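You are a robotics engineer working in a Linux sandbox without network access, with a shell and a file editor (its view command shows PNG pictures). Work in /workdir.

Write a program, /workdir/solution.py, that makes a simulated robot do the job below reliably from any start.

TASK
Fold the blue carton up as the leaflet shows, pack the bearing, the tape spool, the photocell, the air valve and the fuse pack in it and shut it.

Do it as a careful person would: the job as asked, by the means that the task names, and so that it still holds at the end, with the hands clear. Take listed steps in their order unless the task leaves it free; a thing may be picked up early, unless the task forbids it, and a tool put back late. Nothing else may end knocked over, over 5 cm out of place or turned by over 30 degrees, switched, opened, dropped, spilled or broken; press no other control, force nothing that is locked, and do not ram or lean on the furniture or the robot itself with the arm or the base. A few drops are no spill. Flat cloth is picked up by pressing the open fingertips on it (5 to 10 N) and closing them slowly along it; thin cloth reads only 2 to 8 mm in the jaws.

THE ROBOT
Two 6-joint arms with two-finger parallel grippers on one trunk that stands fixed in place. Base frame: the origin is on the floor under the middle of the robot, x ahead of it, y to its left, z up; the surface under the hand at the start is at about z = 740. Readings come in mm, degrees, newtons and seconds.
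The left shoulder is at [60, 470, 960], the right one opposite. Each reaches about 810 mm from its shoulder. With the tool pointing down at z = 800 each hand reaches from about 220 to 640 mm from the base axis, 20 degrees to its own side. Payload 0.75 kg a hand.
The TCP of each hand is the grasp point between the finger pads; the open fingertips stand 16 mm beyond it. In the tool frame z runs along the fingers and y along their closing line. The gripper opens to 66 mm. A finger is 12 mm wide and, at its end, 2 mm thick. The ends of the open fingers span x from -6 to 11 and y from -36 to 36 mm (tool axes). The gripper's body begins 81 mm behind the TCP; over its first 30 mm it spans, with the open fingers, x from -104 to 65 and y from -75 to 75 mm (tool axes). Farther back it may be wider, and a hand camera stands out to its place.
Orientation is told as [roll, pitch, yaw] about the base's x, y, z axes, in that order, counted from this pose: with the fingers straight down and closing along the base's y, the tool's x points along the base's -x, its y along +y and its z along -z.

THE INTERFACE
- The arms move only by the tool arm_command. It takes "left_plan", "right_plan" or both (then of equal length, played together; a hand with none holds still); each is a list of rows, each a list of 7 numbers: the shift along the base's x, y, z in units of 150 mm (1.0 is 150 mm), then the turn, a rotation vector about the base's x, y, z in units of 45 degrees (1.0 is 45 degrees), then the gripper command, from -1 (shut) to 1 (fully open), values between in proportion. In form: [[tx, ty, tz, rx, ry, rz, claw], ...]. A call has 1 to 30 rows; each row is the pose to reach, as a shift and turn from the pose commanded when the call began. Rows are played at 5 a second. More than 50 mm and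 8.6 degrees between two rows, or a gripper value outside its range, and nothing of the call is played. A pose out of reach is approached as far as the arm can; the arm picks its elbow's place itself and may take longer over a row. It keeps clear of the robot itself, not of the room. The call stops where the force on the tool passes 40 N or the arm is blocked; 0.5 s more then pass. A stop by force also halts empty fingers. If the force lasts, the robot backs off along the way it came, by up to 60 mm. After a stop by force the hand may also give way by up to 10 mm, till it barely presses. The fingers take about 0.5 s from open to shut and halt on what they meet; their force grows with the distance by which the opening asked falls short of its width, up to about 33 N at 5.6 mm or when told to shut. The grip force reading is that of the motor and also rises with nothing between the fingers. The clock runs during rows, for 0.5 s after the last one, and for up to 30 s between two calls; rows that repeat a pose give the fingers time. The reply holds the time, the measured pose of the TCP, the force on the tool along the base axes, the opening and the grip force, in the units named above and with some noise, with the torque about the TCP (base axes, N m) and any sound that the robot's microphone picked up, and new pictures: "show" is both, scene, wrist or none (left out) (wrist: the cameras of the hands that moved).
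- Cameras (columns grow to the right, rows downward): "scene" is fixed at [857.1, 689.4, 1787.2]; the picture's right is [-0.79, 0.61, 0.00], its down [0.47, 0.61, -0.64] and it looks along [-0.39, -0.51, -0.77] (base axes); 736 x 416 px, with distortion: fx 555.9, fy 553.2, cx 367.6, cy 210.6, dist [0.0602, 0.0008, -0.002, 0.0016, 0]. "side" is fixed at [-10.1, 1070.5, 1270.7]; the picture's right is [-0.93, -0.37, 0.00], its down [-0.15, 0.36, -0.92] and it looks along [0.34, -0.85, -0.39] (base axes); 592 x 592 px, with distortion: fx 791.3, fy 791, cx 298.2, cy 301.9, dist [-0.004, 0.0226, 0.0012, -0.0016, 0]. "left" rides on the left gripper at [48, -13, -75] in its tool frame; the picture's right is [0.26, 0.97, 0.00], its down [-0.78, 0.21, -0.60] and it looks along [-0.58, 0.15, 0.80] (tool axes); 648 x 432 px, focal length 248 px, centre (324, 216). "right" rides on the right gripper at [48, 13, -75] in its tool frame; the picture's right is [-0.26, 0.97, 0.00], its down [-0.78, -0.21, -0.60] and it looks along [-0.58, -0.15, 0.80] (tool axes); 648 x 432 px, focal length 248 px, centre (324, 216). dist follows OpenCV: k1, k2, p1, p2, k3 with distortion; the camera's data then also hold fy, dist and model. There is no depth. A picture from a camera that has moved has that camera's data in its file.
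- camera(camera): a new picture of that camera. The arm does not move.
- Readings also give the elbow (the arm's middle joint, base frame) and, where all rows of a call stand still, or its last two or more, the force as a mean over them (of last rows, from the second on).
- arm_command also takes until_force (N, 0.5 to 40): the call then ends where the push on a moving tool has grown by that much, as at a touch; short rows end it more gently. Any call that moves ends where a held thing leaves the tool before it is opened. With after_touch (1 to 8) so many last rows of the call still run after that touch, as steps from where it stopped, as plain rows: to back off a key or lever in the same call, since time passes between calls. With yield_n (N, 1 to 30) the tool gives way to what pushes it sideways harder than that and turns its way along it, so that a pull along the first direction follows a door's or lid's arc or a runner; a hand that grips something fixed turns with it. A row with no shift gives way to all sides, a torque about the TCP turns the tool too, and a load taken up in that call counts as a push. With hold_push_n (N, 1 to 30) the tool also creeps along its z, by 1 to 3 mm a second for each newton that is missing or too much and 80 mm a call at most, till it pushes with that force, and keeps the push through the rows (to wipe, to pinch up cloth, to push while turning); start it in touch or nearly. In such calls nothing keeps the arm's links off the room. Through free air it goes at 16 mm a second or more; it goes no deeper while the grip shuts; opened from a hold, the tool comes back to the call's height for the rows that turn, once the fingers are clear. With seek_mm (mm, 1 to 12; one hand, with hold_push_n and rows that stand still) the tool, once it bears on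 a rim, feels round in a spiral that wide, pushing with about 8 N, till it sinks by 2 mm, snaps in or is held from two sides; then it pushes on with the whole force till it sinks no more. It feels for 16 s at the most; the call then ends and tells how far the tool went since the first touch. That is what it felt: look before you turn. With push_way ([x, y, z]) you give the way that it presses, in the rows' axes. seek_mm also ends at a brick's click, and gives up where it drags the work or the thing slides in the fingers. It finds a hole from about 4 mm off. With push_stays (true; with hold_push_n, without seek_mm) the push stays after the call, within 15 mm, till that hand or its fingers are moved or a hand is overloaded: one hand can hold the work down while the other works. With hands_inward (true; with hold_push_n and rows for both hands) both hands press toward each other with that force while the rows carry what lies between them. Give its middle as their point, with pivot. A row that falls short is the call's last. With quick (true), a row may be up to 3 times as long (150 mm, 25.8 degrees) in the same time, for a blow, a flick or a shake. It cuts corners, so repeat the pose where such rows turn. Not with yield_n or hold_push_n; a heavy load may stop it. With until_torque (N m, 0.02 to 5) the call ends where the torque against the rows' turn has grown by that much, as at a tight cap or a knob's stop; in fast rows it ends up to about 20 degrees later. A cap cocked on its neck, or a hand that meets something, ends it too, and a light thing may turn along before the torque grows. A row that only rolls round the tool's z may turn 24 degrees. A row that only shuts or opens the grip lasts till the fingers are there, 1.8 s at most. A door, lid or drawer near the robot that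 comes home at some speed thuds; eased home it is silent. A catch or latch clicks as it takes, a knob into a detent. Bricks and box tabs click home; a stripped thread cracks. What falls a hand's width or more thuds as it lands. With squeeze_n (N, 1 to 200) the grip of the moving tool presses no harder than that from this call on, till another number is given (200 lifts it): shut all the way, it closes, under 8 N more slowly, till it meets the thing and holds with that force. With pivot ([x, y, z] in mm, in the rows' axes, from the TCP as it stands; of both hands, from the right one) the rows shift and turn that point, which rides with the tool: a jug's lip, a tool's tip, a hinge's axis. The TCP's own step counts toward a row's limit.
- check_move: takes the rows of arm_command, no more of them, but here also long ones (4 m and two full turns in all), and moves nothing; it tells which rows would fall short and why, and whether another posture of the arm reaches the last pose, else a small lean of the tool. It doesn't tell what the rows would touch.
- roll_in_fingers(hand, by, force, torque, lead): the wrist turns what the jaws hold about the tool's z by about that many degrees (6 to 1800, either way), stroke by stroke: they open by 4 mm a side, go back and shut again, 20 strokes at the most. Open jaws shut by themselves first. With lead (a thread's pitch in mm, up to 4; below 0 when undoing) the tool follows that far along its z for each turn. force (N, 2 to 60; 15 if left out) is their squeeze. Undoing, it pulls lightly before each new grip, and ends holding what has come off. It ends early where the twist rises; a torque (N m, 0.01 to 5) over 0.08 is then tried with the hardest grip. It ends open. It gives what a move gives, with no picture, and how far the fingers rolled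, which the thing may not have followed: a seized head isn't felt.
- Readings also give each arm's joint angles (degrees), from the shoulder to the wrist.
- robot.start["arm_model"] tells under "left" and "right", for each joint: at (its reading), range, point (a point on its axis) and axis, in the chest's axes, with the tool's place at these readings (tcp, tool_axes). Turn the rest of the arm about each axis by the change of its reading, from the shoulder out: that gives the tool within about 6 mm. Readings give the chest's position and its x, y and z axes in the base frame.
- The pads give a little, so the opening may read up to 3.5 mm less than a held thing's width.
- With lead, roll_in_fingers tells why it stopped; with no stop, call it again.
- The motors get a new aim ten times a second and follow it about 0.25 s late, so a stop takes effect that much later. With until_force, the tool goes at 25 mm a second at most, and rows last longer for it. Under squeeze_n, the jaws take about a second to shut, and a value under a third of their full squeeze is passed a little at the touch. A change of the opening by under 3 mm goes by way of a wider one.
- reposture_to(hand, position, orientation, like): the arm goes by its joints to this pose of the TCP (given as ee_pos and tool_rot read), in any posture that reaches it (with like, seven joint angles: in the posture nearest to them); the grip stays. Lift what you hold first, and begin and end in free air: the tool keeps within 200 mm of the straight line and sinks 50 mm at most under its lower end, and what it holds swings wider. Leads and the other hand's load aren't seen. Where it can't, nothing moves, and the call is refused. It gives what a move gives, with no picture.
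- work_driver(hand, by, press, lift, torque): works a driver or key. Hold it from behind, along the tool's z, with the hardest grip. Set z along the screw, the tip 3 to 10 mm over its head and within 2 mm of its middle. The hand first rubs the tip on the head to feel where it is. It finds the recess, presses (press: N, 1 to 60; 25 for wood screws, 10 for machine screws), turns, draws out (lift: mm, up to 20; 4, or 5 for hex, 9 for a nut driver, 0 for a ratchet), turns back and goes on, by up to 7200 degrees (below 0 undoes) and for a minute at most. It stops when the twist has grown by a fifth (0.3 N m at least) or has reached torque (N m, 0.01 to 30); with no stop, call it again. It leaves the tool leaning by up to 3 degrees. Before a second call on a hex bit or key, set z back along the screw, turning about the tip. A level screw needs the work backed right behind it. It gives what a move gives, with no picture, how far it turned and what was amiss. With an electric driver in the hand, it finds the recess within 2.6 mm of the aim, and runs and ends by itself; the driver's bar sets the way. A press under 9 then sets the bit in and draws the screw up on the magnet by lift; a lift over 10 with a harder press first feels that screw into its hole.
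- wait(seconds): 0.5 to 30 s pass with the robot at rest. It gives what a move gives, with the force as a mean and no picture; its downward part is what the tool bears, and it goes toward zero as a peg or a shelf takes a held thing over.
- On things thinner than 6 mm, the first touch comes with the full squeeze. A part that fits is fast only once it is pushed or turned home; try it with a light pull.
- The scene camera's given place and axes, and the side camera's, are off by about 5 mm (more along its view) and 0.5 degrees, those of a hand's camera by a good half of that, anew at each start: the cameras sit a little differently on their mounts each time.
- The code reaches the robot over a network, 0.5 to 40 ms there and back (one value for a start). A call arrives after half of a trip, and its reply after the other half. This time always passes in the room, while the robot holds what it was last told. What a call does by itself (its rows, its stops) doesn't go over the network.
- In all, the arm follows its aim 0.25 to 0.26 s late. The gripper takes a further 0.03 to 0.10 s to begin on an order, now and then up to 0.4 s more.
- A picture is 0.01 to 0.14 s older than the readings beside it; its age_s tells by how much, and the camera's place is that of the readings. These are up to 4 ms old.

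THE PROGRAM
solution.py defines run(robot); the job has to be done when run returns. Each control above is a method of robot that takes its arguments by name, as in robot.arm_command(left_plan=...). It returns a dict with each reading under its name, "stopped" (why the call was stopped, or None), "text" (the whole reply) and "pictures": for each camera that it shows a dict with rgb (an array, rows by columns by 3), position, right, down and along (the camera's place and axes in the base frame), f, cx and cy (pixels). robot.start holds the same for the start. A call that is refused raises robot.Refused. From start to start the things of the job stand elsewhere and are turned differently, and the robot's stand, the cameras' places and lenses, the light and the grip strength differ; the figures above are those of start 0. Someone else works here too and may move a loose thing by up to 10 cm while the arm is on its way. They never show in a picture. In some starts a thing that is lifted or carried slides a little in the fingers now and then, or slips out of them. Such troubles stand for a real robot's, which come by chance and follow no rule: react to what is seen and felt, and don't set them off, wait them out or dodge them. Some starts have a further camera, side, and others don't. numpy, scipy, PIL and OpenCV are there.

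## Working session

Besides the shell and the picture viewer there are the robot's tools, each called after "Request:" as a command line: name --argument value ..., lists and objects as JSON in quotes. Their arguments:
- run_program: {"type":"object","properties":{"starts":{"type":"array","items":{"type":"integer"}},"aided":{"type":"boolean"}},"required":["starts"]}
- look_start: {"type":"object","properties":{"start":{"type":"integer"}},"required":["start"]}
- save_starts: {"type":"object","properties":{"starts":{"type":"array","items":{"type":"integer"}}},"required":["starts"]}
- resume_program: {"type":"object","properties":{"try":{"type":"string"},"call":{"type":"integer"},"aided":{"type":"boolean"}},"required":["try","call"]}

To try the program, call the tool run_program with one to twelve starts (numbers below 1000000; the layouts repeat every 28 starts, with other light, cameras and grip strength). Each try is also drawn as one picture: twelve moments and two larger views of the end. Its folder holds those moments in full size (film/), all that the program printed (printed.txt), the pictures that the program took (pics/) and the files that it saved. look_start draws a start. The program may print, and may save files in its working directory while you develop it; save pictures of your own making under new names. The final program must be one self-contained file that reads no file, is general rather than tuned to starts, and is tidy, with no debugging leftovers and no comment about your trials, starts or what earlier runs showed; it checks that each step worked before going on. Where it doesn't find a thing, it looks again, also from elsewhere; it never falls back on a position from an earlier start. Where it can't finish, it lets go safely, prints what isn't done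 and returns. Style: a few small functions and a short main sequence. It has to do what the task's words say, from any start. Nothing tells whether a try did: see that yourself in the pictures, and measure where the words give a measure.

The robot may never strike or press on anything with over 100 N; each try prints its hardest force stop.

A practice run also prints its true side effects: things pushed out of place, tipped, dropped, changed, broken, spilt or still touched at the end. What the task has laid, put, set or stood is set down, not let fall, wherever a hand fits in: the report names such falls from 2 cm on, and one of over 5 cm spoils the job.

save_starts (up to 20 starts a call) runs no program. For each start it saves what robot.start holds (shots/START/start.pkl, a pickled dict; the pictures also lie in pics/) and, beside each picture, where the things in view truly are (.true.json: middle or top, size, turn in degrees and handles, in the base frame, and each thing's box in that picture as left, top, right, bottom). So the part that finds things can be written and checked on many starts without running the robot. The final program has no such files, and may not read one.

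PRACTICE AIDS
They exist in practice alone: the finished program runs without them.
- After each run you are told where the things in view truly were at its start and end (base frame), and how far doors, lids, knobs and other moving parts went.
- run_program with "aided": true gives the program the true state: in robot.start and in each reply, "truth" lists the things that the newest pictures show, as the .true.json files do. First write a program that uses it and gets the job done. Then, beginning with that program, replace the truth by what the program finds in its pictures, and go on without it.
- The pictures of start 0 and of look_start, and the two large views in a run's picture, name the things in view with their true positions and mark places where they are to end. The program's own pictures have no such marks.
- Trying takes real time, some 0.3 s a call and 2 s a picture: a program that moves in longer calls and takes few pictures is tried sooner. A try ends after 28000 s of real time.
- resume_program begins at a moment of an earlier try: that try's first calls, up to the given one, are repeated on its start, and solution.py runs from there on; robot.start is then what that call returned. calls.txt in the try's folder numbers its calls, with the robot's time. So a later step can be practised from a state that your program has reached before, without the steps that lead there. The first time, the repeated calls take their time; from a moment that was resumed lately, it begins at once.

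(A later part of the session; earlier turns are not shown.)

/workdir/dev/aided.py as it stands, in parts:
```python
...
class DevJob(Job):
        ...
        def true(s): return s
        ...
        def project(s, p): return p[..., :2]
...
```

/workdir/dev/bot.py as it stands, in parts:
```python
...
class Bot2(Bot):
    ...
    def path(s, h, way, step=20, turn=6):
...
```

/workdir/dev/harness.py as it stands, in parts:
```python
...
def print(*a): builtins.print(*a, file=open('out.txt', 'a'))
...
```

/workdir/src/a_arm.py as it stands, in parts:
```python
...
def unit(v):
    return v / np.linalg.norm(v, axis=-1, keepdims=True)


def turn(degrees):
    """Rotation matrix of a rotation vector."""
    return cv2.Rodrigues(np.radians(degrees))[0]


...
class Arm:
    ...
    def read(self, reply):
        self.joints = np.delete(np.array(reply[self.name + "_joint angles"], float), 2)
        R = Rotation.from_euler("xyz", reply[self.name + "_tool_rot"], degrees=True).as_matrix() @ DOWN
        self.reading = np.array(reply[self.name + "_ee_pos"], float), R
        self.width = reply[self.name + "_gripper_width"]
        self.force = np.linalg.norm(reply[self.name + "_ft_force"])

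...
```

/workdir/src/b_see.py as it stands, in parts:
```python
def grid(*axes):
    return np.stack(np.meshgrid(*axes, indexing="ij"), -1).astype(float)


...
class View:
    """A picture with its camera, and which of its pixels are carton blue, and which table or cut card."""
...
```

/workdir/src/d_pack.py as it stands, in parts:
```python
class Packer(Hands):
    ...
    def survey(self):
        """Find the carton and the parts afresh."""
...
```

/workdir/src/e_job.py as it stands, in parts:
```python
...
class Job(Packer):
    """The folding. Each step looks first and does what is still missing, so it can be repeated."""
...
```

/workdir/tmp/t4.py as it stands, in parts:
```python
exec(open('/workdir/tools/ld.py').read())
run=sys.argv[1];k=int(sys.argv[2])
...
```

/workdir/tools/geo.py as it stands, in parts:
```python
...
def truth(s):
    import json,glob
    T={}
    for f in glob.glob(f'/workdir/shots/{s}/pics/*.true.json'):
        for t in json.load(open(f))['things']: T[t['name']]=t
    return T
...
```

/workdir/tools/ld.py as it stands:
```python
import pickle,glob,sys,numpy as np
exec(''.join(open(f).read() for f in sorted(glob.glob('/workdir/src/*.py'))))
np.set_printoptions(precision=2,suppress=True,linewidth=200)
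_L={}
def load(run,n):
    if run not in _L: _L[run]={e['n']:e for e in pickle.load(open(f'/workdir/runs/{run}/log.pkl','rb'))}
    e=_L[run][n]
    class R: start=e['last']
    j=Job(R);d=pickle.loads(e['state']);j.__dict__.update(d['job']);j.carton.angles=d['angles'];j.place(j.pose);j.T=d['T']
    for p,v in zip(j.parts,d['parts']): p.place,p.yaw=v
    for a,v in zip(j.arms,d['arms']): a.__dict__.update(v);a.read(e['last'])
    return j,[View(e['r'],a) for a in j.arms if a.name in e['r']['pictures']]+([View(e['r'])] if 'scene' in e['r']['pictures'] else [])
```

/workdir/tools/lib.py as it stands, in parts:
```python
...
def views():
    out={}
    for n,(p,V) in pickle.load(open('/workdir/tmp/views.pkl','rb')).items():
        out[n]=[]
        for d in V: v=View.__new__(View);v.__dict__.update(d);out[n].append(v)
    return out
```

View /workdir/tmp/m.png

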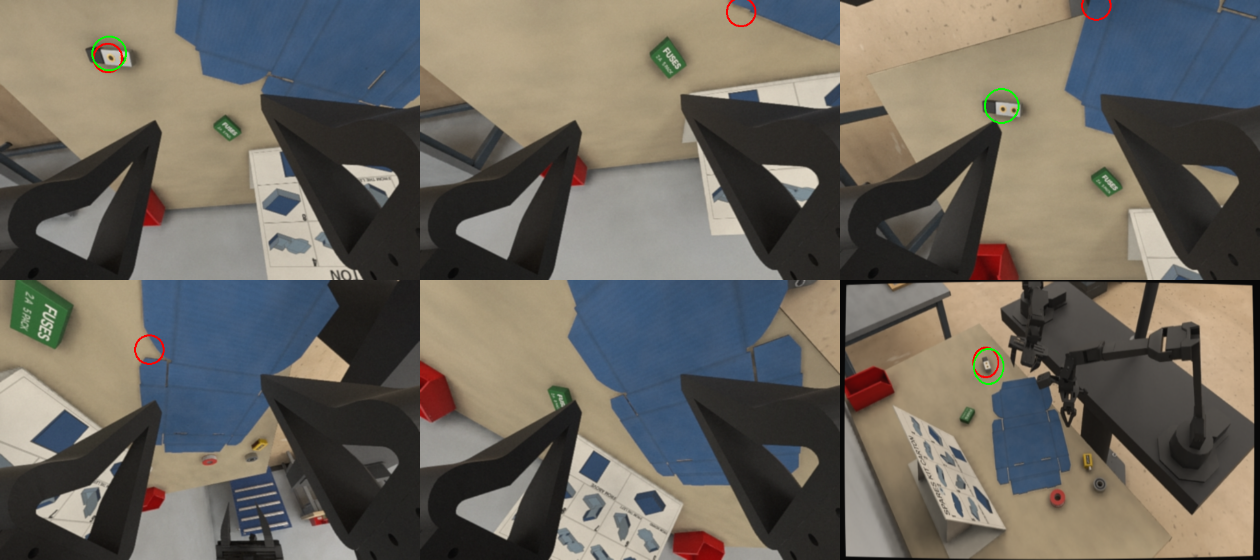

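```bash
cd /workdir && cat > tools/mkset.py <<'E'
exec(open('/workdir/tools/ld.py').read())
import os
S=pickle.load(open('/workdir/tmp/set.pkl','rb')) if os.path.exists('/workdir/tmp/set.pkl') else {}
for d in sorted(glob.glob('/workdir/runs/*/log.pkl')):
    run=d.split('/')[-2];st=run.split('start')[1]
    if int(run[:3])<47 or st in S: continue
    try:
        L={e['n']:e for e in pickle.load(open(d,'rb'))}
        if 8 not in L or 'scene' not in L[8]['r']['pictures']: continue
        class R: start=L[-1]['r']
        j=Job(R);views=[]
        for n in range(3,8):
            for a in j.arms: a.read(L[n]['r']);views.append(View(L[n]['r'],a))
        j.look_round=lambda:views;R.camera=lambda camera:L[8]['r'];j.parts=[];j.survey()
        sys.path.insert(0,'/workdir/tools');import geo
        T={t['name']:t for n in range(8,-2,-1) if n in L for t in L[n]['r'].get('truth',[])} or geo.truth(int(st))
        V=[View(L[8]['r'])]+[v.true() for v in views]
        S[st]=([dict(arm=bool(v.arm),position=v.position,axes=v.axes,lens=v.lens,rgb=(v.rgb-8).round().astype(np.uint8)) for v in V],{k:(t['centre'],t.get('yaw')) for k,t in T.items()});print(run,end=' ')
    except Exception as e: print(run,repr(e))
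pickle.dump(S,open('/workdir/tmp/set.pkl','wb'))
E
python3 tools/mkset.py; cat > tools/evset.py <<'E'
exec(open('/workdir/tools/ld.py').read())
S=pickle.load(open('/workdir/tmp/set.pkl','rb'))
def mk(d):
    v=View.__new__(View);v.__dict__.update(d);v.rgb=d['rgb'].astype(np.float32)+8;red,_,blue=v.rgb.transpose(2,0,1);v.tint,v.blue,v.warm=blue-red,blue>1.45*red,(red>1.1*blue)&(red>85);return v
E
cat > tmp/t5.py <<'E'
exec(open('/workdir/tools/evset.py').read())
rows=[]
for name,h in (('air valve',21),('bearing',18)):
  T=[]
  for st,(V,tr) in S.items():
    c,yaw=tr[name]
    for v in map(mk,V):
        P=np.array([c[0],c[1],740+h])+grid(range(-26,26),range(-52,52),[0])[:,:,0][...,[1,0,2]]@turn(Z*yaw).T
        px=v.project(P).astype(np.float32)
        if px.min()<0 or (px.max((0,1))>v.rgb.shape[1::-1]).any() or unit(v.position-P[26,52])[2]<.55: continue
        im=cv2.remap(v.shades,px,None,cv2.INTER_LINEAR)
        if im.mean()>.55: T.append(np.clip(im[...,::-1]*170,0,255).astype(np.uint8))
  T=T[:60]+[0*T[0]]*(-len(T[:60])%12);rows+=[np.hstack(T[i:i+12]) for i in range(0,len(T),12)]
cv2.imwrite('/workdir/tmp/m.png',np.vstack(rows))
E
python3 tmp/t5.py
```

```text
048_start0 KeyError('centre')
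048_start20 KeyError('centre')
048_start23 KeyError('centre')
048_start3 KeyError('centre')
050_start0 KeyError('centre')
050_start20 KeyError('centre')
050_start3 KeyError('centre')
050_start8 KeyError('centre')
057_start0 KeyError('centre')
057_start20 KeyError('centre')
057_start3 KeyError('centre')
057_start8 KeyError('centre')
060_start0 KeyError('centre')
060_start20 KeyError('centre')
060_start3 KeyError('centre')
060_start8 KeyError('centre')Traceback (most recent call last):
  File "/workdir/tmp/t5.py", line 13, in <module>
    T=T[:60]+[0*T[0]]*(-len(T[:60])%12);rows+=[np.hstack(T[i:i+12]) for i in range(0,len(T),12)]
                ~^^^
IndexError: list index out of range
```

View /workdir/tmp/m.png

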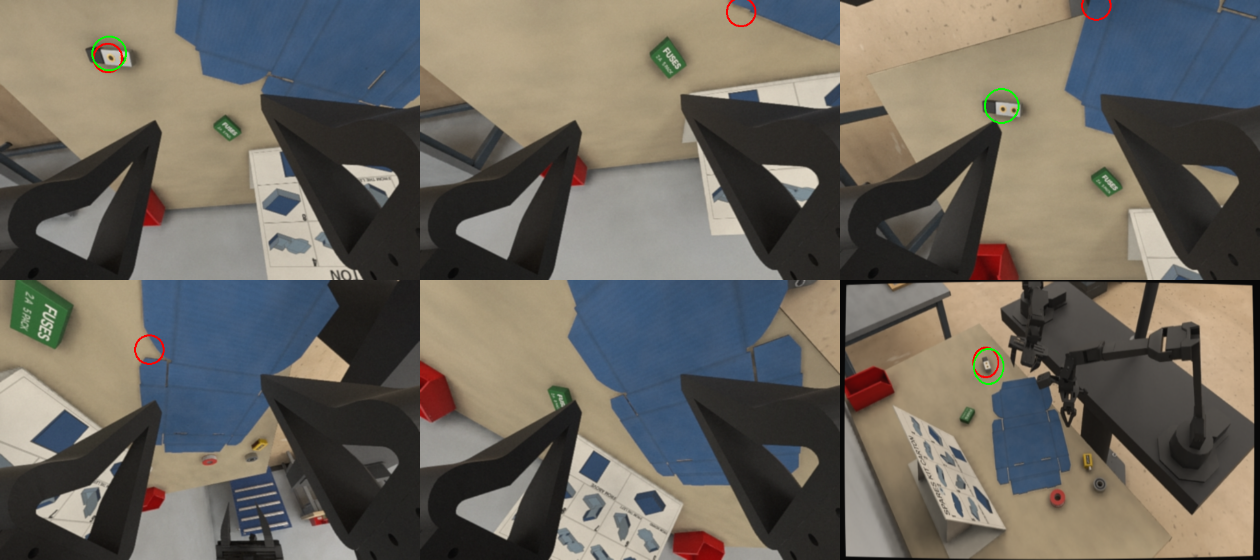

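```bash
cd /workdir && wc -l src/*.py dev/*.py && cat src/a_arm.py src/b_see.py
```

```text
   272 src/a_arm.py
   281 src/b_see.py
    67 src/b_things.py
    83 src/c_hands.py
   160 src/d_pack.py
   314 src/e_job.py
    25 src/f_main.py
    47 dev/aided.py
     2 dev/all.py
    46 dev/base.py
   217 dev/bot.py
    19 dev/e1.py
    16 dev/e10.py
    26 dev/e11.py
    14 dev/e12.py
    14 dev/e13.py
    21 dev/e2.py
    22 dev/e3.py
    17 dev/e4.py
    30 dev/e5.py
    24 dev/e6.py
    10 dev/e7.py
    27 dev/e8.py
    29 dev/e9.py
    19 dev/f1.py
    17 dev/f2.py
     4 dev/f3.py
     9 dev/f4.py
    23 dev/f5.py
    19 dev/f6.py
    12 dev/f7.py
    16 dev/f8.py
    47 dev/f9.py
     2 dev/g1.py
    13 dev/h1.py
    19 dev/h2.py
    20 dev/h3.py
     2 dev/h4.py
    52 dev/harness.py
     2 dev/head3.py
     9 dev/i1.py
     2 dev/i2.py
    69 dev/kin.py
   171 dev/old_job.py
     2 dev/one.py
     2 dev/state.py
     6 dev/tail.py
  2320 total
import contextlib
import copy
import functools
import re

import cv2
import numpy as np
from scipy.ndimage import map_coordinates
from scipy.optimize import approx_fprime
from scipy.spatial import KDTree
from scipy.spatial.transform import Rotation

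X, Y, Z = np.eye(3)
TABLE = 740.0
OPEN = 66.0
BITE = 14.0
TRIES = 4
SIDES = ("near", X), ("far", -X)
DOWN = np.diag([-1.0, 1.0, -1.0])
TIP = np.array([4.0, 0.0, 16.0])
LINKS = np.array([[0, 0, 0], [59.55, 0, 300], [0, 0, 200], [0, 0, 100], [0, 0, 104.7], [0, 0, 95]])
LIMITS = np.array([[-175, -104, 2, -175, -105, -175], [175, 70, 178, 175, 126, 175]])
STIFFNESS = np.radians([75, 275, 290, 76, 160, 10.4])


class Failed(Exception):
    """A step did not do what it should."""


def unit(v):
    return v / np.linalg.norm(v, axis=-1, keepdims=True)


def turn(degrees):
    """Rotation matrix of a rotation vector."""
    return cv2.Rodrigues(np.radians(degrees))[0]


def turn_of(R):
    return np.degrees(Rotation.from_matrix(R).as_rotvec())


def arc(a, b, degrees):
    """The direction so many degrees from a toward b."""
    return a * np.cos(np.radians(degrees)) + b * np.sin(np.radians(degrees))


def wrap(degrees):
    return (degrees + 180) % 360 - 180


def tool_axes(lean, facing):
    """Tool axes with the fingers leaning so many degrees toward x and y, and the camera looking that way."""
    z = unit(np.tan(np.radians(lean)) - Z)
    y = unit(np.cross(facing, z))
    return np.stack([np.cross(y, z), y, z], 1)


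class Arm:
    """One arm. Moves are queued in true coordinates, with sag, friction and a wanted push fed forward."""

    def __init__(self, name, reply):
        self.name, self.side = name, 1 if name == "left" else -1
        self.shoulder = np.array([60.0, 470.0 * self.side, 960.0])
        self.error = np.zeros(19)
        self.read(reply)
        self.halt()
        self.sent, self.gap, self.point, self.finger, self.lags = self.reading, OPEN, TIP, 0, []

    def halt(self):
        """Drop what is queued, and go on from where the arm is."""
        self.q, self.way, self.push, self.rows = self.joints, np.zeros(6), 0 * Z, []

    def resume(self, rows):
        """Queue these rows anew, after a stop has set the command to where the arm is."""
        still = copy.copy(self)
        still.halt()
        self.sent, self.rows = self.chain(self.joints - still.lag())[2:], []
        for row in rows:
            self.add_row(*row)

    def read(self, reply):
        self.joints = np.delete(np.array(reply[self.name + "_joint angles"], float), 2)
        R = Rotation.from_euler("xyz", reply[self.name + "_tool_rot"], degrees=True).as_matrix() @ DOWN
        self.reading = np.array(reply[self.name + "_ee_pos"], float), R
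        self.width = reply[self.name + "_gripper_width"]
        self.force = np.linalg.norm(reply[self.name + "_ft_force"])

    def chain(self, q):
        """Joint points, joint axes, TCP and tool axes of the nominal arm."""
        p, R, points, axes = self.shoulder, np.eye(3), [], []
        roll = -self.side * Z
        for angle, axis, link in zip(q, (roll, Y, Y, roll, Y, roll), LINKS):
            points.append(p)
            axes.append(R @ axis)
            R = R @ turn(axis * angle)
            p = p + R @ link
        return np.array(points), np.array(axes), p, R

    def inverse(self, p, R):
        wrist = p - LINKS[4:, 2].sum() * R[:, 2] - self.shoulder
        a, b, d = np.linalg.norm(LINKS[1]), LINKS[2:4, 2].sum(), np.linalg.norm(wrist)
        if d > a + b - 1:
            raise Failed("out of reach")
        kink = np.arctan2(LINKS[1, 0], LINKS[1, 2])
        q1 = np.arctan2(wrist[1], wrist[0])
        q2 = np.arccos(wrist[2] / d) - np.arccos((a * a + d * d - b * b) / (2 * a * d)) - kink
        q3 = np.pi - np.arccos((a * a + b * b - d * d) / (2 * a * b)) + kink
        M = Rotation.from_euler("ZY", [q1, q2 + q3]).as_matrix().T @ R
        q4, q5, q6 = np.arctan2(M[1, 2], M[0, 2]), np.arccos(min(M[2, 2], 1)), np.arctan2(M[2, 1], -M[2, 0])
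        both = np.degrees([[q1, q2, q3, q4, q5, q6], [q1, q2, q3, q4 + np.pi, -q5, q6 + np.pi]])
        return wrap(both * [-self.side, 1, 1, -self.side, 1, -self.side])

    def true_tool(self, q, error):
        """Tool pose with joint offsets, a shifted and tilted mount and longer links."""
        points, _, p, R = self.chain(q + error[:6])
        p = p + unit(points[2] - points[1]) * error[11] + unit(points[4] - points[2]) * error[12]
        tilt = turn([*error[9:11], 0])
        return self.shoulder + error[6:9] + tilt @ (p - self.shoulder), tilt @ R

    def true_view(self, view, error, wobble=np.zeros(6)):
        """A view of this hand's camera, from where that truly is. The wobble shifts and turns the hand further."""
        (p0, R0), (p, R) = self.chain(view.joints)[2:], self.true_tool(view.joints, error)
        R, view = turn(wobble[3:]) @ R, copy.copy(view)
        view.position = p + wobble[:3] + R @ ((view.position - p0) @ R0 + error[13:16])
        view.axes = R @ turn(error[16:]) @ R0.T @ view.axes
        return view

    def outward(self, place):
        return (place - self.shoulder) * [1, 1, 0]

    def strain(self, place):
        """How far a place lies beyond easy reach, or too near the robot's stand."""
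        return max(np.linalg.norm(self.outward(place)) - 590, 320 - place[0])

    def lean_for(self, place):
        """How the fingers must lean to reach a place on the table."""
        out = self.outward(place)
        return unit(out) * np.interp(np.linalg.norm(out), [560, 640, 675, 725], [0, 17, 28, 46])

    def trailing(self, place):
        """Tool axes with which a fingertip slides on the table without digging in."""
        out = self.outward(place)
        return tool_axes(self.lean_for(place) + unit(out) * np.interp(np.linalg.norm(out), [380, 540], [-22, 0]), out)

    def offset(self, gap):
        return self.point + Y * self.finger * gap / 2

    def aim(self):
        """Where the working point is wanted, and the tool's axes."""
        p, R = self.true_tool(self.q, self.error)
        return p + R @ self.offset(self.gap), R

    def tip(self):
        """Where the working point is."""
        p, R = self.true_tool(self.joints, self.error)
        return p + self.reading[0] - self.chain(self.joints)[2] + R @ self.offset(self.width)

    def solve(self, p, R, gap, near=None):
        """Joint readings that truly put the working point at p."""
        p = p - R @ self.offset(gap)
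        p1, R1 = p, R
        for _ in range(3):
            both = self.inverse(p1, R1) - self.error[:6]
            q = both[0 if near is None else np.abs(both - near).sum(1).argmin()]
            p2, R2 = self.true_tool(q, self.error)
            p1, R1 = p1 + p - p2, R @ R2.T @ R1
        if (q < LIMITS[0]).any() or (q > LIMITS[1]).any():
            raise Failed("beyond a joint's range")
        return q

    def loads(self):
        """Per joint, the terms that its lag is made of: offset, weight, friction and friction under weight."""
        points, axes, _, R = self.chain(self.q)
        masses = (points[1] + points[2]) / 2, (points[2] + points[4]) / 2, points[4] + R @ [-12, 0, 100]
        weight = np.zeros(6)
        for mass, n in zip(masses, (2, 3, 6)):
            weight[:n] += (np.cross(mass - points[:n], -0.00785 * Z) * axes[:n]).sum(1)
        return np.stack([np.ones(6), weight, -self.way, -self.way * abs(weight)], 1)

    def lag(self):
        """How far each joint will rest from its command, by a prior and by the free moves so far."""
        prior = np.array([[0, 0, .11, 0], [.1, .11, .15, .08], [.1, .11, .15, .1],
                          [0, .55, .23, 0], [0, .55, .2, 0], [0, 0, .2, 0]])
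        A = np.tile(np.diag((0.12 / np.array([.15, .05, .12, .03])) ** 2), (6, 1, 1))
        b = np.einsum("jab,jb->ja", A, prior)
        for loads, lag in self.lags:
            loads = loads * (abs(loads[:, 2:3]) > 0.95)
            A, b = A + loads[:, :, None] * loads[:, None], b + loads * lag[:, None]
        return (self.loads() * np.linalg.solve(A, b[..., None])[..., 0]).sum(1)

    def queue(self, q, gap, push):
        self.way = np.clip(self.way + (q - self.q) / 0.1, -1, 1)
        self.q, self.gap, self.push = q, gap, push
        points, axes, p, R = self.chain(q)
        torque = np.cross(axes, p + R @ self.offset(gap) - points) @ push / 1000
        self.add_row(*self.chain(q - self.lag() + torque / STIFFNESS)[2:], gap)

    def add_row(self, p, R, gap):
        p0, R0 = self.rows[-1][:2] if self.rows else self.sent
        spin = turn_of(R @ R0.T)
        n = int(max(np.linalg.norm(p - p0) / 48, np.linalg.norm(spin) / 8.4)) + 1
        self.rows += [(p0 + (p - p0) * k / n, turn(spin * k / n) @ R0, gap) for k in range(1, n + 1)]

    def to(self, p=None, R=None, gap=None, push=None, step=20, rows=1):
        """Queue a straight move; what is left out stays."""
        (p0, R0), gap0, push0 = self.aim(), self.gap, self.push
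        p, R, gap, push = (old if new is None else new for old, new in zip((p0, R0, gap0, push0), (p, R, gap, push)))
        spin = turn_of(R @ R0.T)
        n = max(rows, int(max(np.linalg.norm(p - p0) / step, np.linalg.norm(spin) / 7)) + 1)
        for k in np.arange(1, n + 1) / n:
            g = gap0 + (gap - gap0) * k
            self.queue(self.solve(p0 + (p - p0) * k, turn(spin * k) @ R0, g, self.q), g, push0 + (push - push0) * k)

    def by(self, shift, **more):
        self.to(self.aim()[0] + shift, **more)

    def fly(self, p, R, gap, bulge=0 * Z):
        """Queue a move by the joints through free air, bowed out by bulge and easing in at its end."""
        q0, q1 = self.q, self.solve(p, R, gap)
        p, R = self.true_tool((q0 + q1) / 2, self.error)
        bow = (self.inverse(p + bulge, R)[0] - self.inverse(p, R)[0]) * [1, 1, 1, 0, 0, 0]

        def joints(k):
            return q0 + (q1 - q0) * k + 4 * k * (1 - k) * bow
        poses = [self.chain(joints(k))[2:] for k in np.linspace(0, 1, 9)]
        n = int(8 * max(max(np.linalg.norm(a[0] - b[0]) / 42, np.linalg.norm(turn_of(a[1] @ b[1].T)) / 8)
                        for a, b in zip(poses, poses[1:]))) + 1
        for k in [*range(1, n), n - 0.4, n - 0.1, n]:
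            self.queue(joints(k / n), gap, 0 * Z)


class Rig:
    """The robot with its two arms."""

    def __init__(self, robot):
        self.robot, self.lost, self.clicks = robot, True, 0
        self.arms = [Arm(name, robot.start) for name in ("left", "right")]

    def play(self, free=False, show="none", **options):
        """Play what the arms have queued, together. Moves that end in free air teach the joints' lag."""
        moving = [arm for arm in self.arms if arm.rows]
        while queued := {arm: arm.rows for arm in moving if arm.rows}:
            plans, n = {}, min(30, max(map(len, queued.values())))
            for arm in queued:
                rows, arm.rows = (arm.rows + arm.rows[-1:] * n)[:n], arm.rows[n:]
                p0, R0 = arm.sent
                plans[arm.name + "_plan"] = [np.r_[(p - p0) / 150, turn_of(R @ R0.T) / 45, gap / 33 - 1].tolist()
                                             for p, R, gap in rows]
                arm.sent = rows[-1][:2]
            last = not any(arm.rows for arm in moving)
            reply = self.robot.arm_command(**plans, show=show if last else "none", **options)
            self.clicks += reply["text"].count("click")
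            for arm in self.arms:
                arm.read(reply)
            if reply["stopped"] or "out of reach" in reply["text"]:
                why, self.lost = reply["stopped"] or "out of reach", True
                slip = re.search(r"row (\d+).*left the tool", why)
                for arm, rows in queued.items():
                    arm.resume(rows[min(int(slip[1]), len(rows)) - 1:] if slip else [])
                if not slip:
                    raise Failed(why)
        for arm in (arm for arm in moving if free and not arm.push.any()):
            lags = arm.joints - arm.inverse(*arm.sent)
            arm.lags += [(arm.loads(), lag) for lag in lags if np.abs(lag - arm.lag()).max() < 1]
        return reply

    def repose(self, arm, p):
        """Bring an arm to a pose with the fingers down, at which its command is known exactly."""
        arm.q, arm.push, arm.sent = arm.inverse(p, DOWN)[0], 0 * Z, (p, DOWN)
        arm.read(self.robot.reposture_to(hand=arm.name, position=p.tolist(), orientation=[0, 0, 0],
                                         like=np.insert(arm.q, 2, 0).tolist()))


def grid(*axes):
    return np.stack(np.meshgrid(*axes, indexing="ij"), -1).astype(float)


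def along(line, step):
    """Points spaced along a polyline, clear of its corners, and the direction at each."""
    pairs = [(a + unit(b - a) * s, unit(b - a)) for a, b in zip(line, line[1:])
             for s in np.arange(step / 2, np.linalg.norm(b - a) - step / 3, step)]
    return np.array(pairs).transpose(1, 0, 2)


def sample(image, pixels):
    return map_coordinates(image, [pixels[..., 1], pixels[..., 0]], order=1, output=float)


class View:
    """A picture with its camera, and which of its pixels are carton blue, and which table or cut card."""

    def __init__(self, reply, arm=None):
        picture = reply["pictures"][arm.name if arm else "scene"]
        self.arm, self.joints = arm, arm and arm.joints
        self.position = np.array(picture["position"], float)
        self.axes = np.array([picture[key] for key in ("right", "down", "along")], float).T
        self.lens = np.array([[picture["f"], 0, picture["cx"]], [0, picture.get("fy", picture["f"]), picture["cy"]], Z])
        rgb = cv2.undistort(picture["rgb"], self.lens, np.array(picture.get("dist", np.zeros(5)), float))
        self.rgb = cv2.GaussianBlur(rgb.astype(np.float32), (0, 0), 0.7) + 8
        red, _, blue = self.rgb.transpose(2, 0, 1)
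        self.tint, self.blue, self.warm = blue - red, blue > 1.45 * red, (red > 1.1 * blue) & (red > 85)

    def shades(self):
        """The colours as shares of the table's colour, with the carton painted out."""
        table = np.median(self.rgb[self.warm], 0) if self.warm.any() else 160
        return np.where(self.blue[..., None], 0.85, self.rgb / table).astype(np.float32)

    def true(self):
        return self.arm.true_view(self, self.arm.error)

    def project(self, points):
        p = (points - self.position) @ self.axes @ self.lens.T
        return p[..., :2] / np.maximum(p[..., 2:], 1e-3)

    def rays(self, pixels):
        return np.insert(pixels, 2, 1, -1) @ np.linalg.inv(self.lens).T @ self.axes.T

    def lift(self, pixels, height):
        """The points, so high above the table, that these pixels show."""
        rays = self.rays(pixels)
        return self.position + rays * (TABLE + height - self.position[2]) / np.minimum(rays[..., 2:], -1e-3)

    def normals(self, points, tangents):
        return unit(self.project(points + tangents) - self.project(points)) @ [[0, -1], [1, 0]]

    def blue_ends(self, pixels, normals, reach):
        """How far along each normal the blue ends, and whether it does."""
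        steps = np.arange(-reach - 2, reach + 3)
        line = pixels[:, None] + steps[:, None] * normals[:, None]
        tint, blue, warm = (sample(image, line) for image in (self.tint, self.blue, self.warm))
        steps, drop = steps[2:-2], np.maximum(tint[:, 1:-3] - tint[:, 3:-1], 0.01)
        score = drop * (blue[:, :-4] > 0.5) * (warm[:, 4:] > 0.5) / (1 + 2 * abs(steps) / reach)
        drop = drop ** 2 * (abs(steps - steps[score.argmax(1), None]) <= 2)
        return drop @ steps / drop.sum(1), score.max(1) > 0


def camera_shift(view, other):
    """How far the hand's camera sits from its given place, by the outline of the open fingers."""
    p, R = view.arm.chain(view.joints)[2:]
    light = np.log(np.clip(np.maximum(view.rgb, other.rgb).max(2), 60, 130))
    finger = np.array([[-4.9, 33, -4], [-1.2, 33, 16.3], [8.4, 33, 16.3], [8.4, 34.9, 16.3], [13.2, 41.8, -4]])
    points, tangents = np.hstack([along(finger, 2), along(finger[::-1] * [1, -1, 1], 2)]) @ R.T
    across, best = view.normals(p + points, tangents), 0 * Z
    for step, width in ((1.2, 2.5), (0.2, 1)):
        def contrast(shifts):
            pixels = view.project(p + points - (shifts @ R.T)[:, None])
            return (sample(light, pixels + width * across) - sample(light, pixels - width * across)).sum(1)
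        best = best_of(contrast, best + step * grid(*[range(-9, 10)] * 3))
    return best


def blank():
    """The carton's panels: name, parent and outline in the flat blank. An outline begins and ends on its crease."""
    middle = [("base", "base", [[96.5, -81.6], [96.5, 81.6]]),
              ("front wall", "base", [[96.5, -81.6], [96.5, -129.6]]),
              ("wall top", "front wall", [[94.5, -129.6], [93.9, -136.3]]),
              ("inner wall", "wall top", [[93.9, -136.3], [91.1, -182.7], [71.6, -182.7], [69.1, -185.7],
                                          [38.5, -185.7], [36.1, -182.7]]),
              ("back wall", "base", [[96.5, 81.6], [96.5, 129.7]]),
              ("lid", "back wall", [[92, 129.7], [92, 282.9]]),
              ("flap", "lid", [[86.8, 282.9], [74.9, 322.4]])]
    panels = [(name, parent, half + [[-x, y] for x, y in half[::-1]]) for name, parent, half in middle]
    for where, sign in (("near", 1), ("far", -1)):
        panels += [(f"{where} {name}", parent, np.array(outline) * [sign, 1]) for name, parent, outline in (
            ("side", "base", [[96.5, -78.3], [144.7, -78.3], [144.7, 78.3], [96.5, 78.3]]),
            ("front ear", where + " side", [[100, -78.3], [100, -138], [133, -138], [142.8, -118], [142.8, -78.3]]),
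            ("back ear", where + " side", [[100, 78.3], [100, 135], [132.3, 135], [142.5, 115], [142.5, 78.3]]),
            ("wing", "lid", [[92, 136.7], [105.5, 142.2], [118, 156], [131.4, 180.6], [131.4, 261], [92, 276.5]]))]
    return [(name, parent, np.insert(np.array(outline, float), 2, 1.5, 1)) for name, parent, outline in panels]


class Carton:
    """The carton's shape in its own frame, and the edges that a camera sees of it."""

    def __init__(self):
        self.names, parents, self.outlines = zip(*blank())
        self.parents, self.angles = [self.names.index(name) for name in parents], np.zeros(len(parents))
        self.labels, self.hinges, rims = np.full((700, 700), -1, np.int16), [], []
        for i, outline in enumerate(self.outlines):
            cv2.fillPoly(self.labels, [np.round(outline[:, :2] + 350).astype(np.int32)], i)
            axis = unit(outline[0] - outline[-1])
            sense = np.sign(np.cross(axis, outline.mean(0) - outline[0])[2])
            self.hinges.append(axis * sense)
            points, tangents = along(np.vstack([outline, outline[:1]]), 4)
            rims.append((np.full(len(points), i), points, tangents * sense))
        self.owner, self.points, self.tangents = map(np.concatenate, zip(*rims))
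        self.cut = self.panel_at(self.points + 2 * np.cross(self.tangents, Z)) < 0

    def __getitem__(self, name):
        return self.angles[self.names.index(name)]

    def __setitem__(self, name, angle):
        self.angles[self.names.index(name)] = angle

    def panel_at(self, points):
        column, row = np.clip(np.round(points[..., :2] + 350), 0, 699).astype(int).T
        return self.labels[row, column].T

    def family(self, names):
        """Which panels are these or hang on them, apart from the ears, which bend easily."""
        family = np.isin(self.names, names)
        for i, parent in enumerate(self.parents):
            family[i] |= family[parent] and not self.names[i].endswith(" ear")
        return family

    def frames(self, angles):
        R, t = np.tile(np.eye(3), (len(angles), 1, 1)), np.zeros((len(angles), 3))
        for i, (parent, outline) in enumerate(zip(self.parents[1:], self.outlines[1:]), 1):
            R[i] = R[parent] @ turn(self.hinges[i] * angles[i])
            t[i] = t[parent] + (R[parent] - R[i]) @ outline[0]
        return R, t

    def bent(self, points, owner, angles):
        R, t = self.frames(angles)
        return np.einsum("nab,nb->na", R[owner], points) + t[owner]

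    def top(self):
        points = self.bent(self.points, self.owner, self.angles)
        return points[points[:, 2].argmax()] * [0, 1, 1]

    def hits(self, eye, rays):
        """For each panel and ray, at what multiple of the ray they meet."""
        depths = []
        for i, (R, t) in enumerate(zip(*self.frames(self.angles))):
            start, ways = (eye - t) @ R, rays @ R
            depth = (1.5 - start[2]) / (ways[:, 2] + 1e-9)
            depths.append(np.where((depth > 0) & (self.panel_at(start + depth[:, None] * ways) == i), depth, np.inf))
        return np.array(depths)

    def edges(self, view, chosen=slice(None)):
        """Where the blue should end in a view: points of the flat blank, their panels, pixels and outward normals."""
        owner = self.owner[chosen]
        R, t = (frame[owner] for frame in self.frames(self.angles))
        eye = np.einsum("na,nab->nb", view.position - t, R) - self.points[chosen]
        flat = self.points[chosen] + 1.5 * np.sign(eye) * Z
        points = self.bent(flat, owner, self.angles)
        pixels = view.project(points)
        normals = view.normals(points, np.einsum("nab,nb->na", R, self.tangents[chosen]))
        normals *= -np.sign(eye[:, 2:] * np.linalg.det(view.axes))
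        cut = self.cut[chosen] & ((unit(eye) * np.cross(self.tangents[chosen], Z)).sum(1) > 0.3)
        free = np.isinf(self.hits(view.position, view.rays(pixels + 4 * normals)).min(0))
        seen = (cut | free) & (self.hits(view.position, points - view.position).min(0) > 0.98)
        return flat[seen], owner[seen], pixels[seen], normals[seen]

    def agreement(self, view, chosen=slice(None)):
        """How many points of the edges the picture bears out, less those that it contradicts."""
        _, _, pixels, normals = self.edges(view, chosen)
        off, found = view.blue_ends(pixels, normals, 8)
        line = pixels[:, None] + np.arange(-8, 9)[:, None] * normals[:, None]
        plain = np.maximum(sample(view.blue, line).min(1), sample(view.warm, line).min(1))
        return (found / (1 + (off / 6) ** 2) - plain).sum()

    def measure(self, views, ranges):
        """Set the creases named to those of their angles that agree best with the views."""
        chosen = self.family(list(ranges))[self.owner]
        creases = [self.names.index(name) for name in ranges]
        before, trials, scores = self.angles[creases], grid(*ranges.values()).reshape(-1, len(ranges)), []
        for trial in trials:
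            self.angles[creases] = trial
            sunk = max(0, -4 - self.bent(self.points, self.owner, self.angles)[chosen, 2].min())
            scores.append(sum(self.agreement(view, chosen) for view in views) - abs(trial - before).sum() / 50 - 3 * sunk)
        self.angles[creases] = trials[np.argmax(scores)]


def posed(points, poses):
    """The points of a thing on the table, for each of its poses (x, y, yaw)."""
    flat = (points[:, 0] + 1j * points[:, 1]) * np.exp(1j * np.radians(poses[:, 2:])) + poses[:, :1] + 1j * poses[:, 1:2]
    return np.stack([flat.real, flat.imag, 0 * flat.real + TABLE + points[:, 2]], -1)


def best_of(score, trials):
    trials = trials.reshape(-1, 3)
    return trials[np.concatenate([score(part) for part in np.array_split(trials, len(trials) // 3000 + 1)]).argmax()]


def find_carton(carton, views):
    """The pose at which the carton, folded as it is, has the most blue inside its cut edges and table outside."""
    rim = np.flatnonzero(carton.cut)[::5]
    points = np.vstack([carton.bent(carton.points[rim] + out * np.cross(carton.tangents[rim], Z), carton.owner[rim],
                                    carton.angles) for out in (-12, 12)])

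    def score(poses):
        blue = sum(sample(view.blue - 1.0 * view.warm, view.project(posed(points, poses))) for view in views)
        return blue @ np.repeat([1, -1], len(rim))
    rough = [best_of(score, grid(range(270, 560, 16), range(-290, 300, 16), range(yaw - 84, yaw + 85, 8))) for yaw in (0, 180)]
    fine = np.array([best_of(score, pose + grid(range(-16, 17, 4), range(-20, 21, 4), range(-6, 7, 2))) for pose in rough])
    carton.dbg = score(fine), len(points)  # dev
    return best_of(score, fine)


def carton_frame(pose):
    """Origin and axes of the carton's frame: X toward the robot, Y toward the lid, Z up from the table."""
    R = turn(Z * pose[2])
    return np.array([*pose[:2], TABLE]), R * [-np.sign(R[0, 0]), 1, 1]


class Tracker(Rig):
    """Keeps one estimate of the arms' errors and the carton's pose and creases, corrected by each picture."""

    def __init__(self, robot):
        super().__init__(robot)
        self.carton, self.watched = Carton(), []
        arm = [1, 1, 1, 2.5, 2.5, 2.5, 5, 5, 3, .5, .5, 2, 2, .5, .4, .8, .3, .3, .3]
        self.doubt = np.diag(np.r_[arm, arm, np.full(18, 0.05)] ** 2)
        self.place([400, 0, 180])

    def place(self, pose, wobble=0 * Z):
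        self.pose = np.array(pose, float)
        origin, self.axes = carton_frame(self.pose)
        self.origin = origin - wobble
        self.front, self.back = self.arms if self.axes[1, 1] < 0 else self.arms[::-1]

    def state(self):
        return np.r_[self.arms[0].error, self.arms[1].error, self.pose, self.carton.angles, np.zeros(6)]

    def placed(self, view, state):
        """A hand's view in the carton's frame."""
        origin, axes = carton_frame(state[38:41])
        view = view.arm.true_view(view, state[19 * self.arms.index(view.arm):][:19], state[56:])
        view.position, view.axes = (view.position - origin) @ axes, axes.T @ view.axes
        return view

    def measure(self, views):
        for ranges in self.watched:
            self.carton.measure([self.placed(view, self.state()) for view in views], ranges)

    def fit(self, view, moved):
        """Fit the estimate to a view, if that shows the carton, which may have moved so far."""
        carton, x, x0 = copy.copy(self.carton), self.state(), self.state()
        creases = 6 * np.isin(carton.names, sum(map(list, self.watched), [])) + (abs(carton.angles) > 5)
        doubt = np.diag(np.r_[np.zeros(38), moved, moved, moved / 3, creases, [0.8] * 3, [0.2] * 3] ** 2)
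        doubt[:56, :56] += self.doubt
        prior = np.linalg.inv(doubt)
        for reach in (40, 30, 20, 14, 9, 6, 4, 4)[0 if doubt.diagonal()[[4, 23, 40]].max() > 2 else 2:]:
            flat, owner, pixels, normals = carton.edges(self.placed(view, x))
            off, found = view.blue_ends(pixels, normals, reach)
            if found.sum() < 15:
                self.stats = int(found.sum()), 0, x[56:]  # dev
                return False
            J = approx_fprime(x, lambda x: (self.placed(view, x).project(carton.bent(flat, owner, x[41:56]))
                                            * normals).sum(1), 1e-4)
            weighed = J.T * found / (1 + (4 * off / reach) ** 2) / (0.7 + reach / 4) ** 2
            x = x + np.linalg.solve(prior + weighed @ J, weighed @ off - prior @ (x - x0))
            carton.angles = x[41:56]
        self.stats = int(found.sum()), round(carton.agreement(self.placed(view, x))), x[56:]  # dev
        if carton.agreement(self.placed(view, x)) < 0.5 * found.sum():
            return False
        self.arms[0].error, self.arms[1].error, self.carton.angles = x[:19], x[19:38], x[41:56]
        self.doubt = np.linalg.inv(prior + weighed @ J)[:56, :56]
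        self.place(x[38:41], x[56:59])
        return True
```

```bash
cd /workdir && cat src/b_things.py src/c_hands.py
```

```text
def hues(shades):
    """Colours on a scale on which hue counts for more than brightness."""
    light = np.log(shades)
    return cv2.GaussianBlur((3 * light - 2.4 * light.mean(2, keepdims=True)).astype(np.float32), (0, 0), 0.6)


def likeness(image, stencil):
    """At each place, the mean of how well the pattern and how well the colours match."""
    misfit = cv2.matchTemplate(image, stencil, cv2.TM_SQDIFF) / (stencil ** 2).sum()
    return (cv2.matchTemplate(image, stencil, cv2.TM_CCOEFF_NORMED) + 1 - misfit) / 2


class Part:
    """A part to pack. Its top is told by patches: x, radius or half sizes, and colour in percent of the table's."""

    def __init__(self, name, size, slot, *patches):
        self.name, self.slot, self.patches = name, np.array(slot, float), patches
        self.length, self.width, self.height = size
        self.round, self.place, self.yaw = self.length == self.width, None, 0

    def stencil(self, yaw, step):
        n = int((self.length / 2 + 9) / step)
        x, y = np.moveaxis(step * grid(*[range(-n, n + 1)] * 2) @ turn(Z * yaw)[:2, :2], 2, 0)
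        colours = np.full((*x.shape, 3), 85.0)
        for middle, half, colour in self.patches:
            if np.isscalar(half):
                colours[np.hypot(x - middle, y) < half] = colour
            else:
                colours[(abs(x - middle) < half[0]) & (abs(y) < half[1])] = colour
        return hues(colours / 100)

    def match(self, view, middle, half, step, yaws):
        """Score, place and yaw of what is most like the part about the middle. A steep view scores more."""
        places = grid(*(m + np.arange(-h, h, step) for m, h in zip(middle, half)), [TABLE])[:, :, 0]
        pixels = view.project(places + self.height * Z).astype(np.float32)
        top = hues(cv2.remap(view.shades, pixels, None, cv2.INTER_LINEAR, borderValue=(0.9, 0.9, 0.9)))
        scores = np.dstack([likeness(top, self.stencil(yaw, step)) for yaw in (yaws[:1] if self.round else yaws)])
        (i, j, k), n = np.unravel_index(scores.argmax(), scores.shape), (len(top) - len(scores)) // 2
        place = places[i + n, j + n]
        return scores.max() * (0.6 + 0.4 * unit(view.position - place)[2]), place, yaws[k]

    def find(self, views):
        """Whether the views show the part. If so, its place and yaw are noted."""
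        found = []
        for view in views:
            middle, half = (view.position, (260, 260)) if view.arm else ((490, 0), (340, 660))
            found.append((*self.match(view, middle, half, 3, range(0, 360, 20)), view))
        _, place, yaw, view = max(found, key=lambda match: match[0])
        score, place, yaw = self.match(view, place, (60, 60), 1, range(yaw - 16, yaw + 17, 2))
        self.score = score  # dev
        if score > 0.45:
            self.place, self.yaw = place, yaw
        return score > 0.45


def parts():
    steel, black, brass = (85, 88, 100), (33, 35, 42), (120, 105, 65)
    return [Part("bearing", (47, 47, 18), (-2, -27, 0),
                 (0, 23.5, steel), (0, 18.5, (40, 44, 54)), (0, 13, steel), (0, 9, (28, 28, 28))),
            Part("tape spool", (54, 54, 18), (-60, -23, 0), (0, 27, (100, 34, 37)), (0, 12, (50, 50, 56))),
            Part("photocell", (72, 32, 19), (54, -27, 90),
                 (30, (6, 4), steel), (0, (24, 16), (122, 108, 28)), (0, (17, 7), (50, 52, 58))),
            Part("air valve", (78, 26, 21), (-38, 38, 0), (-14, (25, 13), (100, 106, 126)), (25, (14, 11), black),
                 (-26, 6.5, brass), (-26, 4, black), (-4, 6.5, brass), (-4, 4, black)),
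            Part("fuse pack", (60, 40, 19), (44, 38, 0), (0, (30, 20), (38, 69, 50)))]


class Hands(Tracker):
    """Basic moves, given in the carton's frame."""

    def at(self, p):
        return self.origin + self.axes @ p

    def local(self, p):
        return (p - self.origin) @ self.axes

    def tool(self, lean, facing):
        return tool_axes(self.axes @ lean, self.axes @ facing)

    def other(self, arm):
        return self.arms[arm is self.arms[0]]

    def inward(self, arm):
        return Y if arm is self.front else -Y

    def use(self, arm, R, out=0 * Z):
        """Work with the lower corner of the fingertip on the side toward out, or of both."""
        arm.point = TIP + X * np.clip(-40 * R[2, 0], -5.5, 5.5)
        arm.finger = np.sign(R[:, 1] @ self.axes @ out)

    def move(self, arm, p=None, push=None, **more):
        arm.to(None if p is None else self.at(p), push=None if push is None else self.axes @ push, **more)

    def shove(self, arm, p, push, **more):
        """Move with a push on the card, which the other hand, holding it, meets."""
        self.move(arm, p, push, **more)
        holder = self.other(arm)
        self.move(holder, push=push * [-0.6, -0.6, 0] + holder.push * Z, rows=max(1, len(arm.rows) - len(holder.rows)))

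    def rise(self, arm, height=80):
        if arm.push.any():
            arm.to(push=0 * Z)
        arm.by(Z * max(0, TABLE + height - arm.aim()[0][2]), step=25)

    def hover(self, arm, p, R, gap=OPEN, out=0 * Z, bow=1):
        """Fly to p, clear of the parts and the walls, and over the lid if that stands in between."""
        start, R0, top = self.local(arm.aim()[0]), arm.aim()[1], self.carton.top()
        height = np.clip(top[2] + 24, 45, 76)
        self.rise(arm, height)
        self.use(arm, R, out)
        if top[2] > 120 and (start - top)[1] * (p - top)[1] < 0:
            for end in (start, p):
                arm.fly(self.at(top + 60 * np.sign(end - top) * Y + 25 * Z), R, gap)
        bow = min(bow, np.linalg.norm((p - start)[:2]) / 150 + np.linalg.norm(turn_of(R @ R0.T)) / 90)
        arm.fly(self.at(p + Z * max(0, height - p[2])), R, gap, bow * (top[2] < 120) * (50 * arm.side * Y + 40 * Z))
        self.move(arm, p)

    def park(self, arm):
        inward = self.inward(arm)
        self.hover(arm, 50 * Y - 280 * inward + 130 * Z, self.tool(10 * inward, inward))

    def hold(self, arm, p, lean, facing, force=16):
        """Press the card down with shut fingers."""
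        self.hover(arm, p + 45 * Z, self.tool(lean, facing), 0)
        self.play(free=True)
        self.move(arm, p + 12 * Z)
        self.move(arm, p + 4 * Z, rows=2)
        self.move(arm, push=-force * Z, rows=2)
        self.play()

    def touch(self, places):
        """Set fingertips down on the table, and return the heights at which they meet it."""
        for arm, p in places.items():
            self.move(arm, p, step=10)
            self.move(arm, push=-7 * Z, rows=2)
        self.play()
        return {arm: self.local(arm.tip())[2] for arm in places}

    def view(self, arm):
        return View(self.play(free=True, show="wrist"), arm)

    def look(self, *arms, moved=2):
        """Finish the moves queued, and measure the carton with these hands' cameras."""
        reply = self.play(free=True, show="wrist")
        views = [View(reply, arm) for arm in arms]
        self.measure(views)
        if not all(self.fit(view, moved * (view is views[0])) for view in views):
            raise Failed("the carton is not as it was expected")
```

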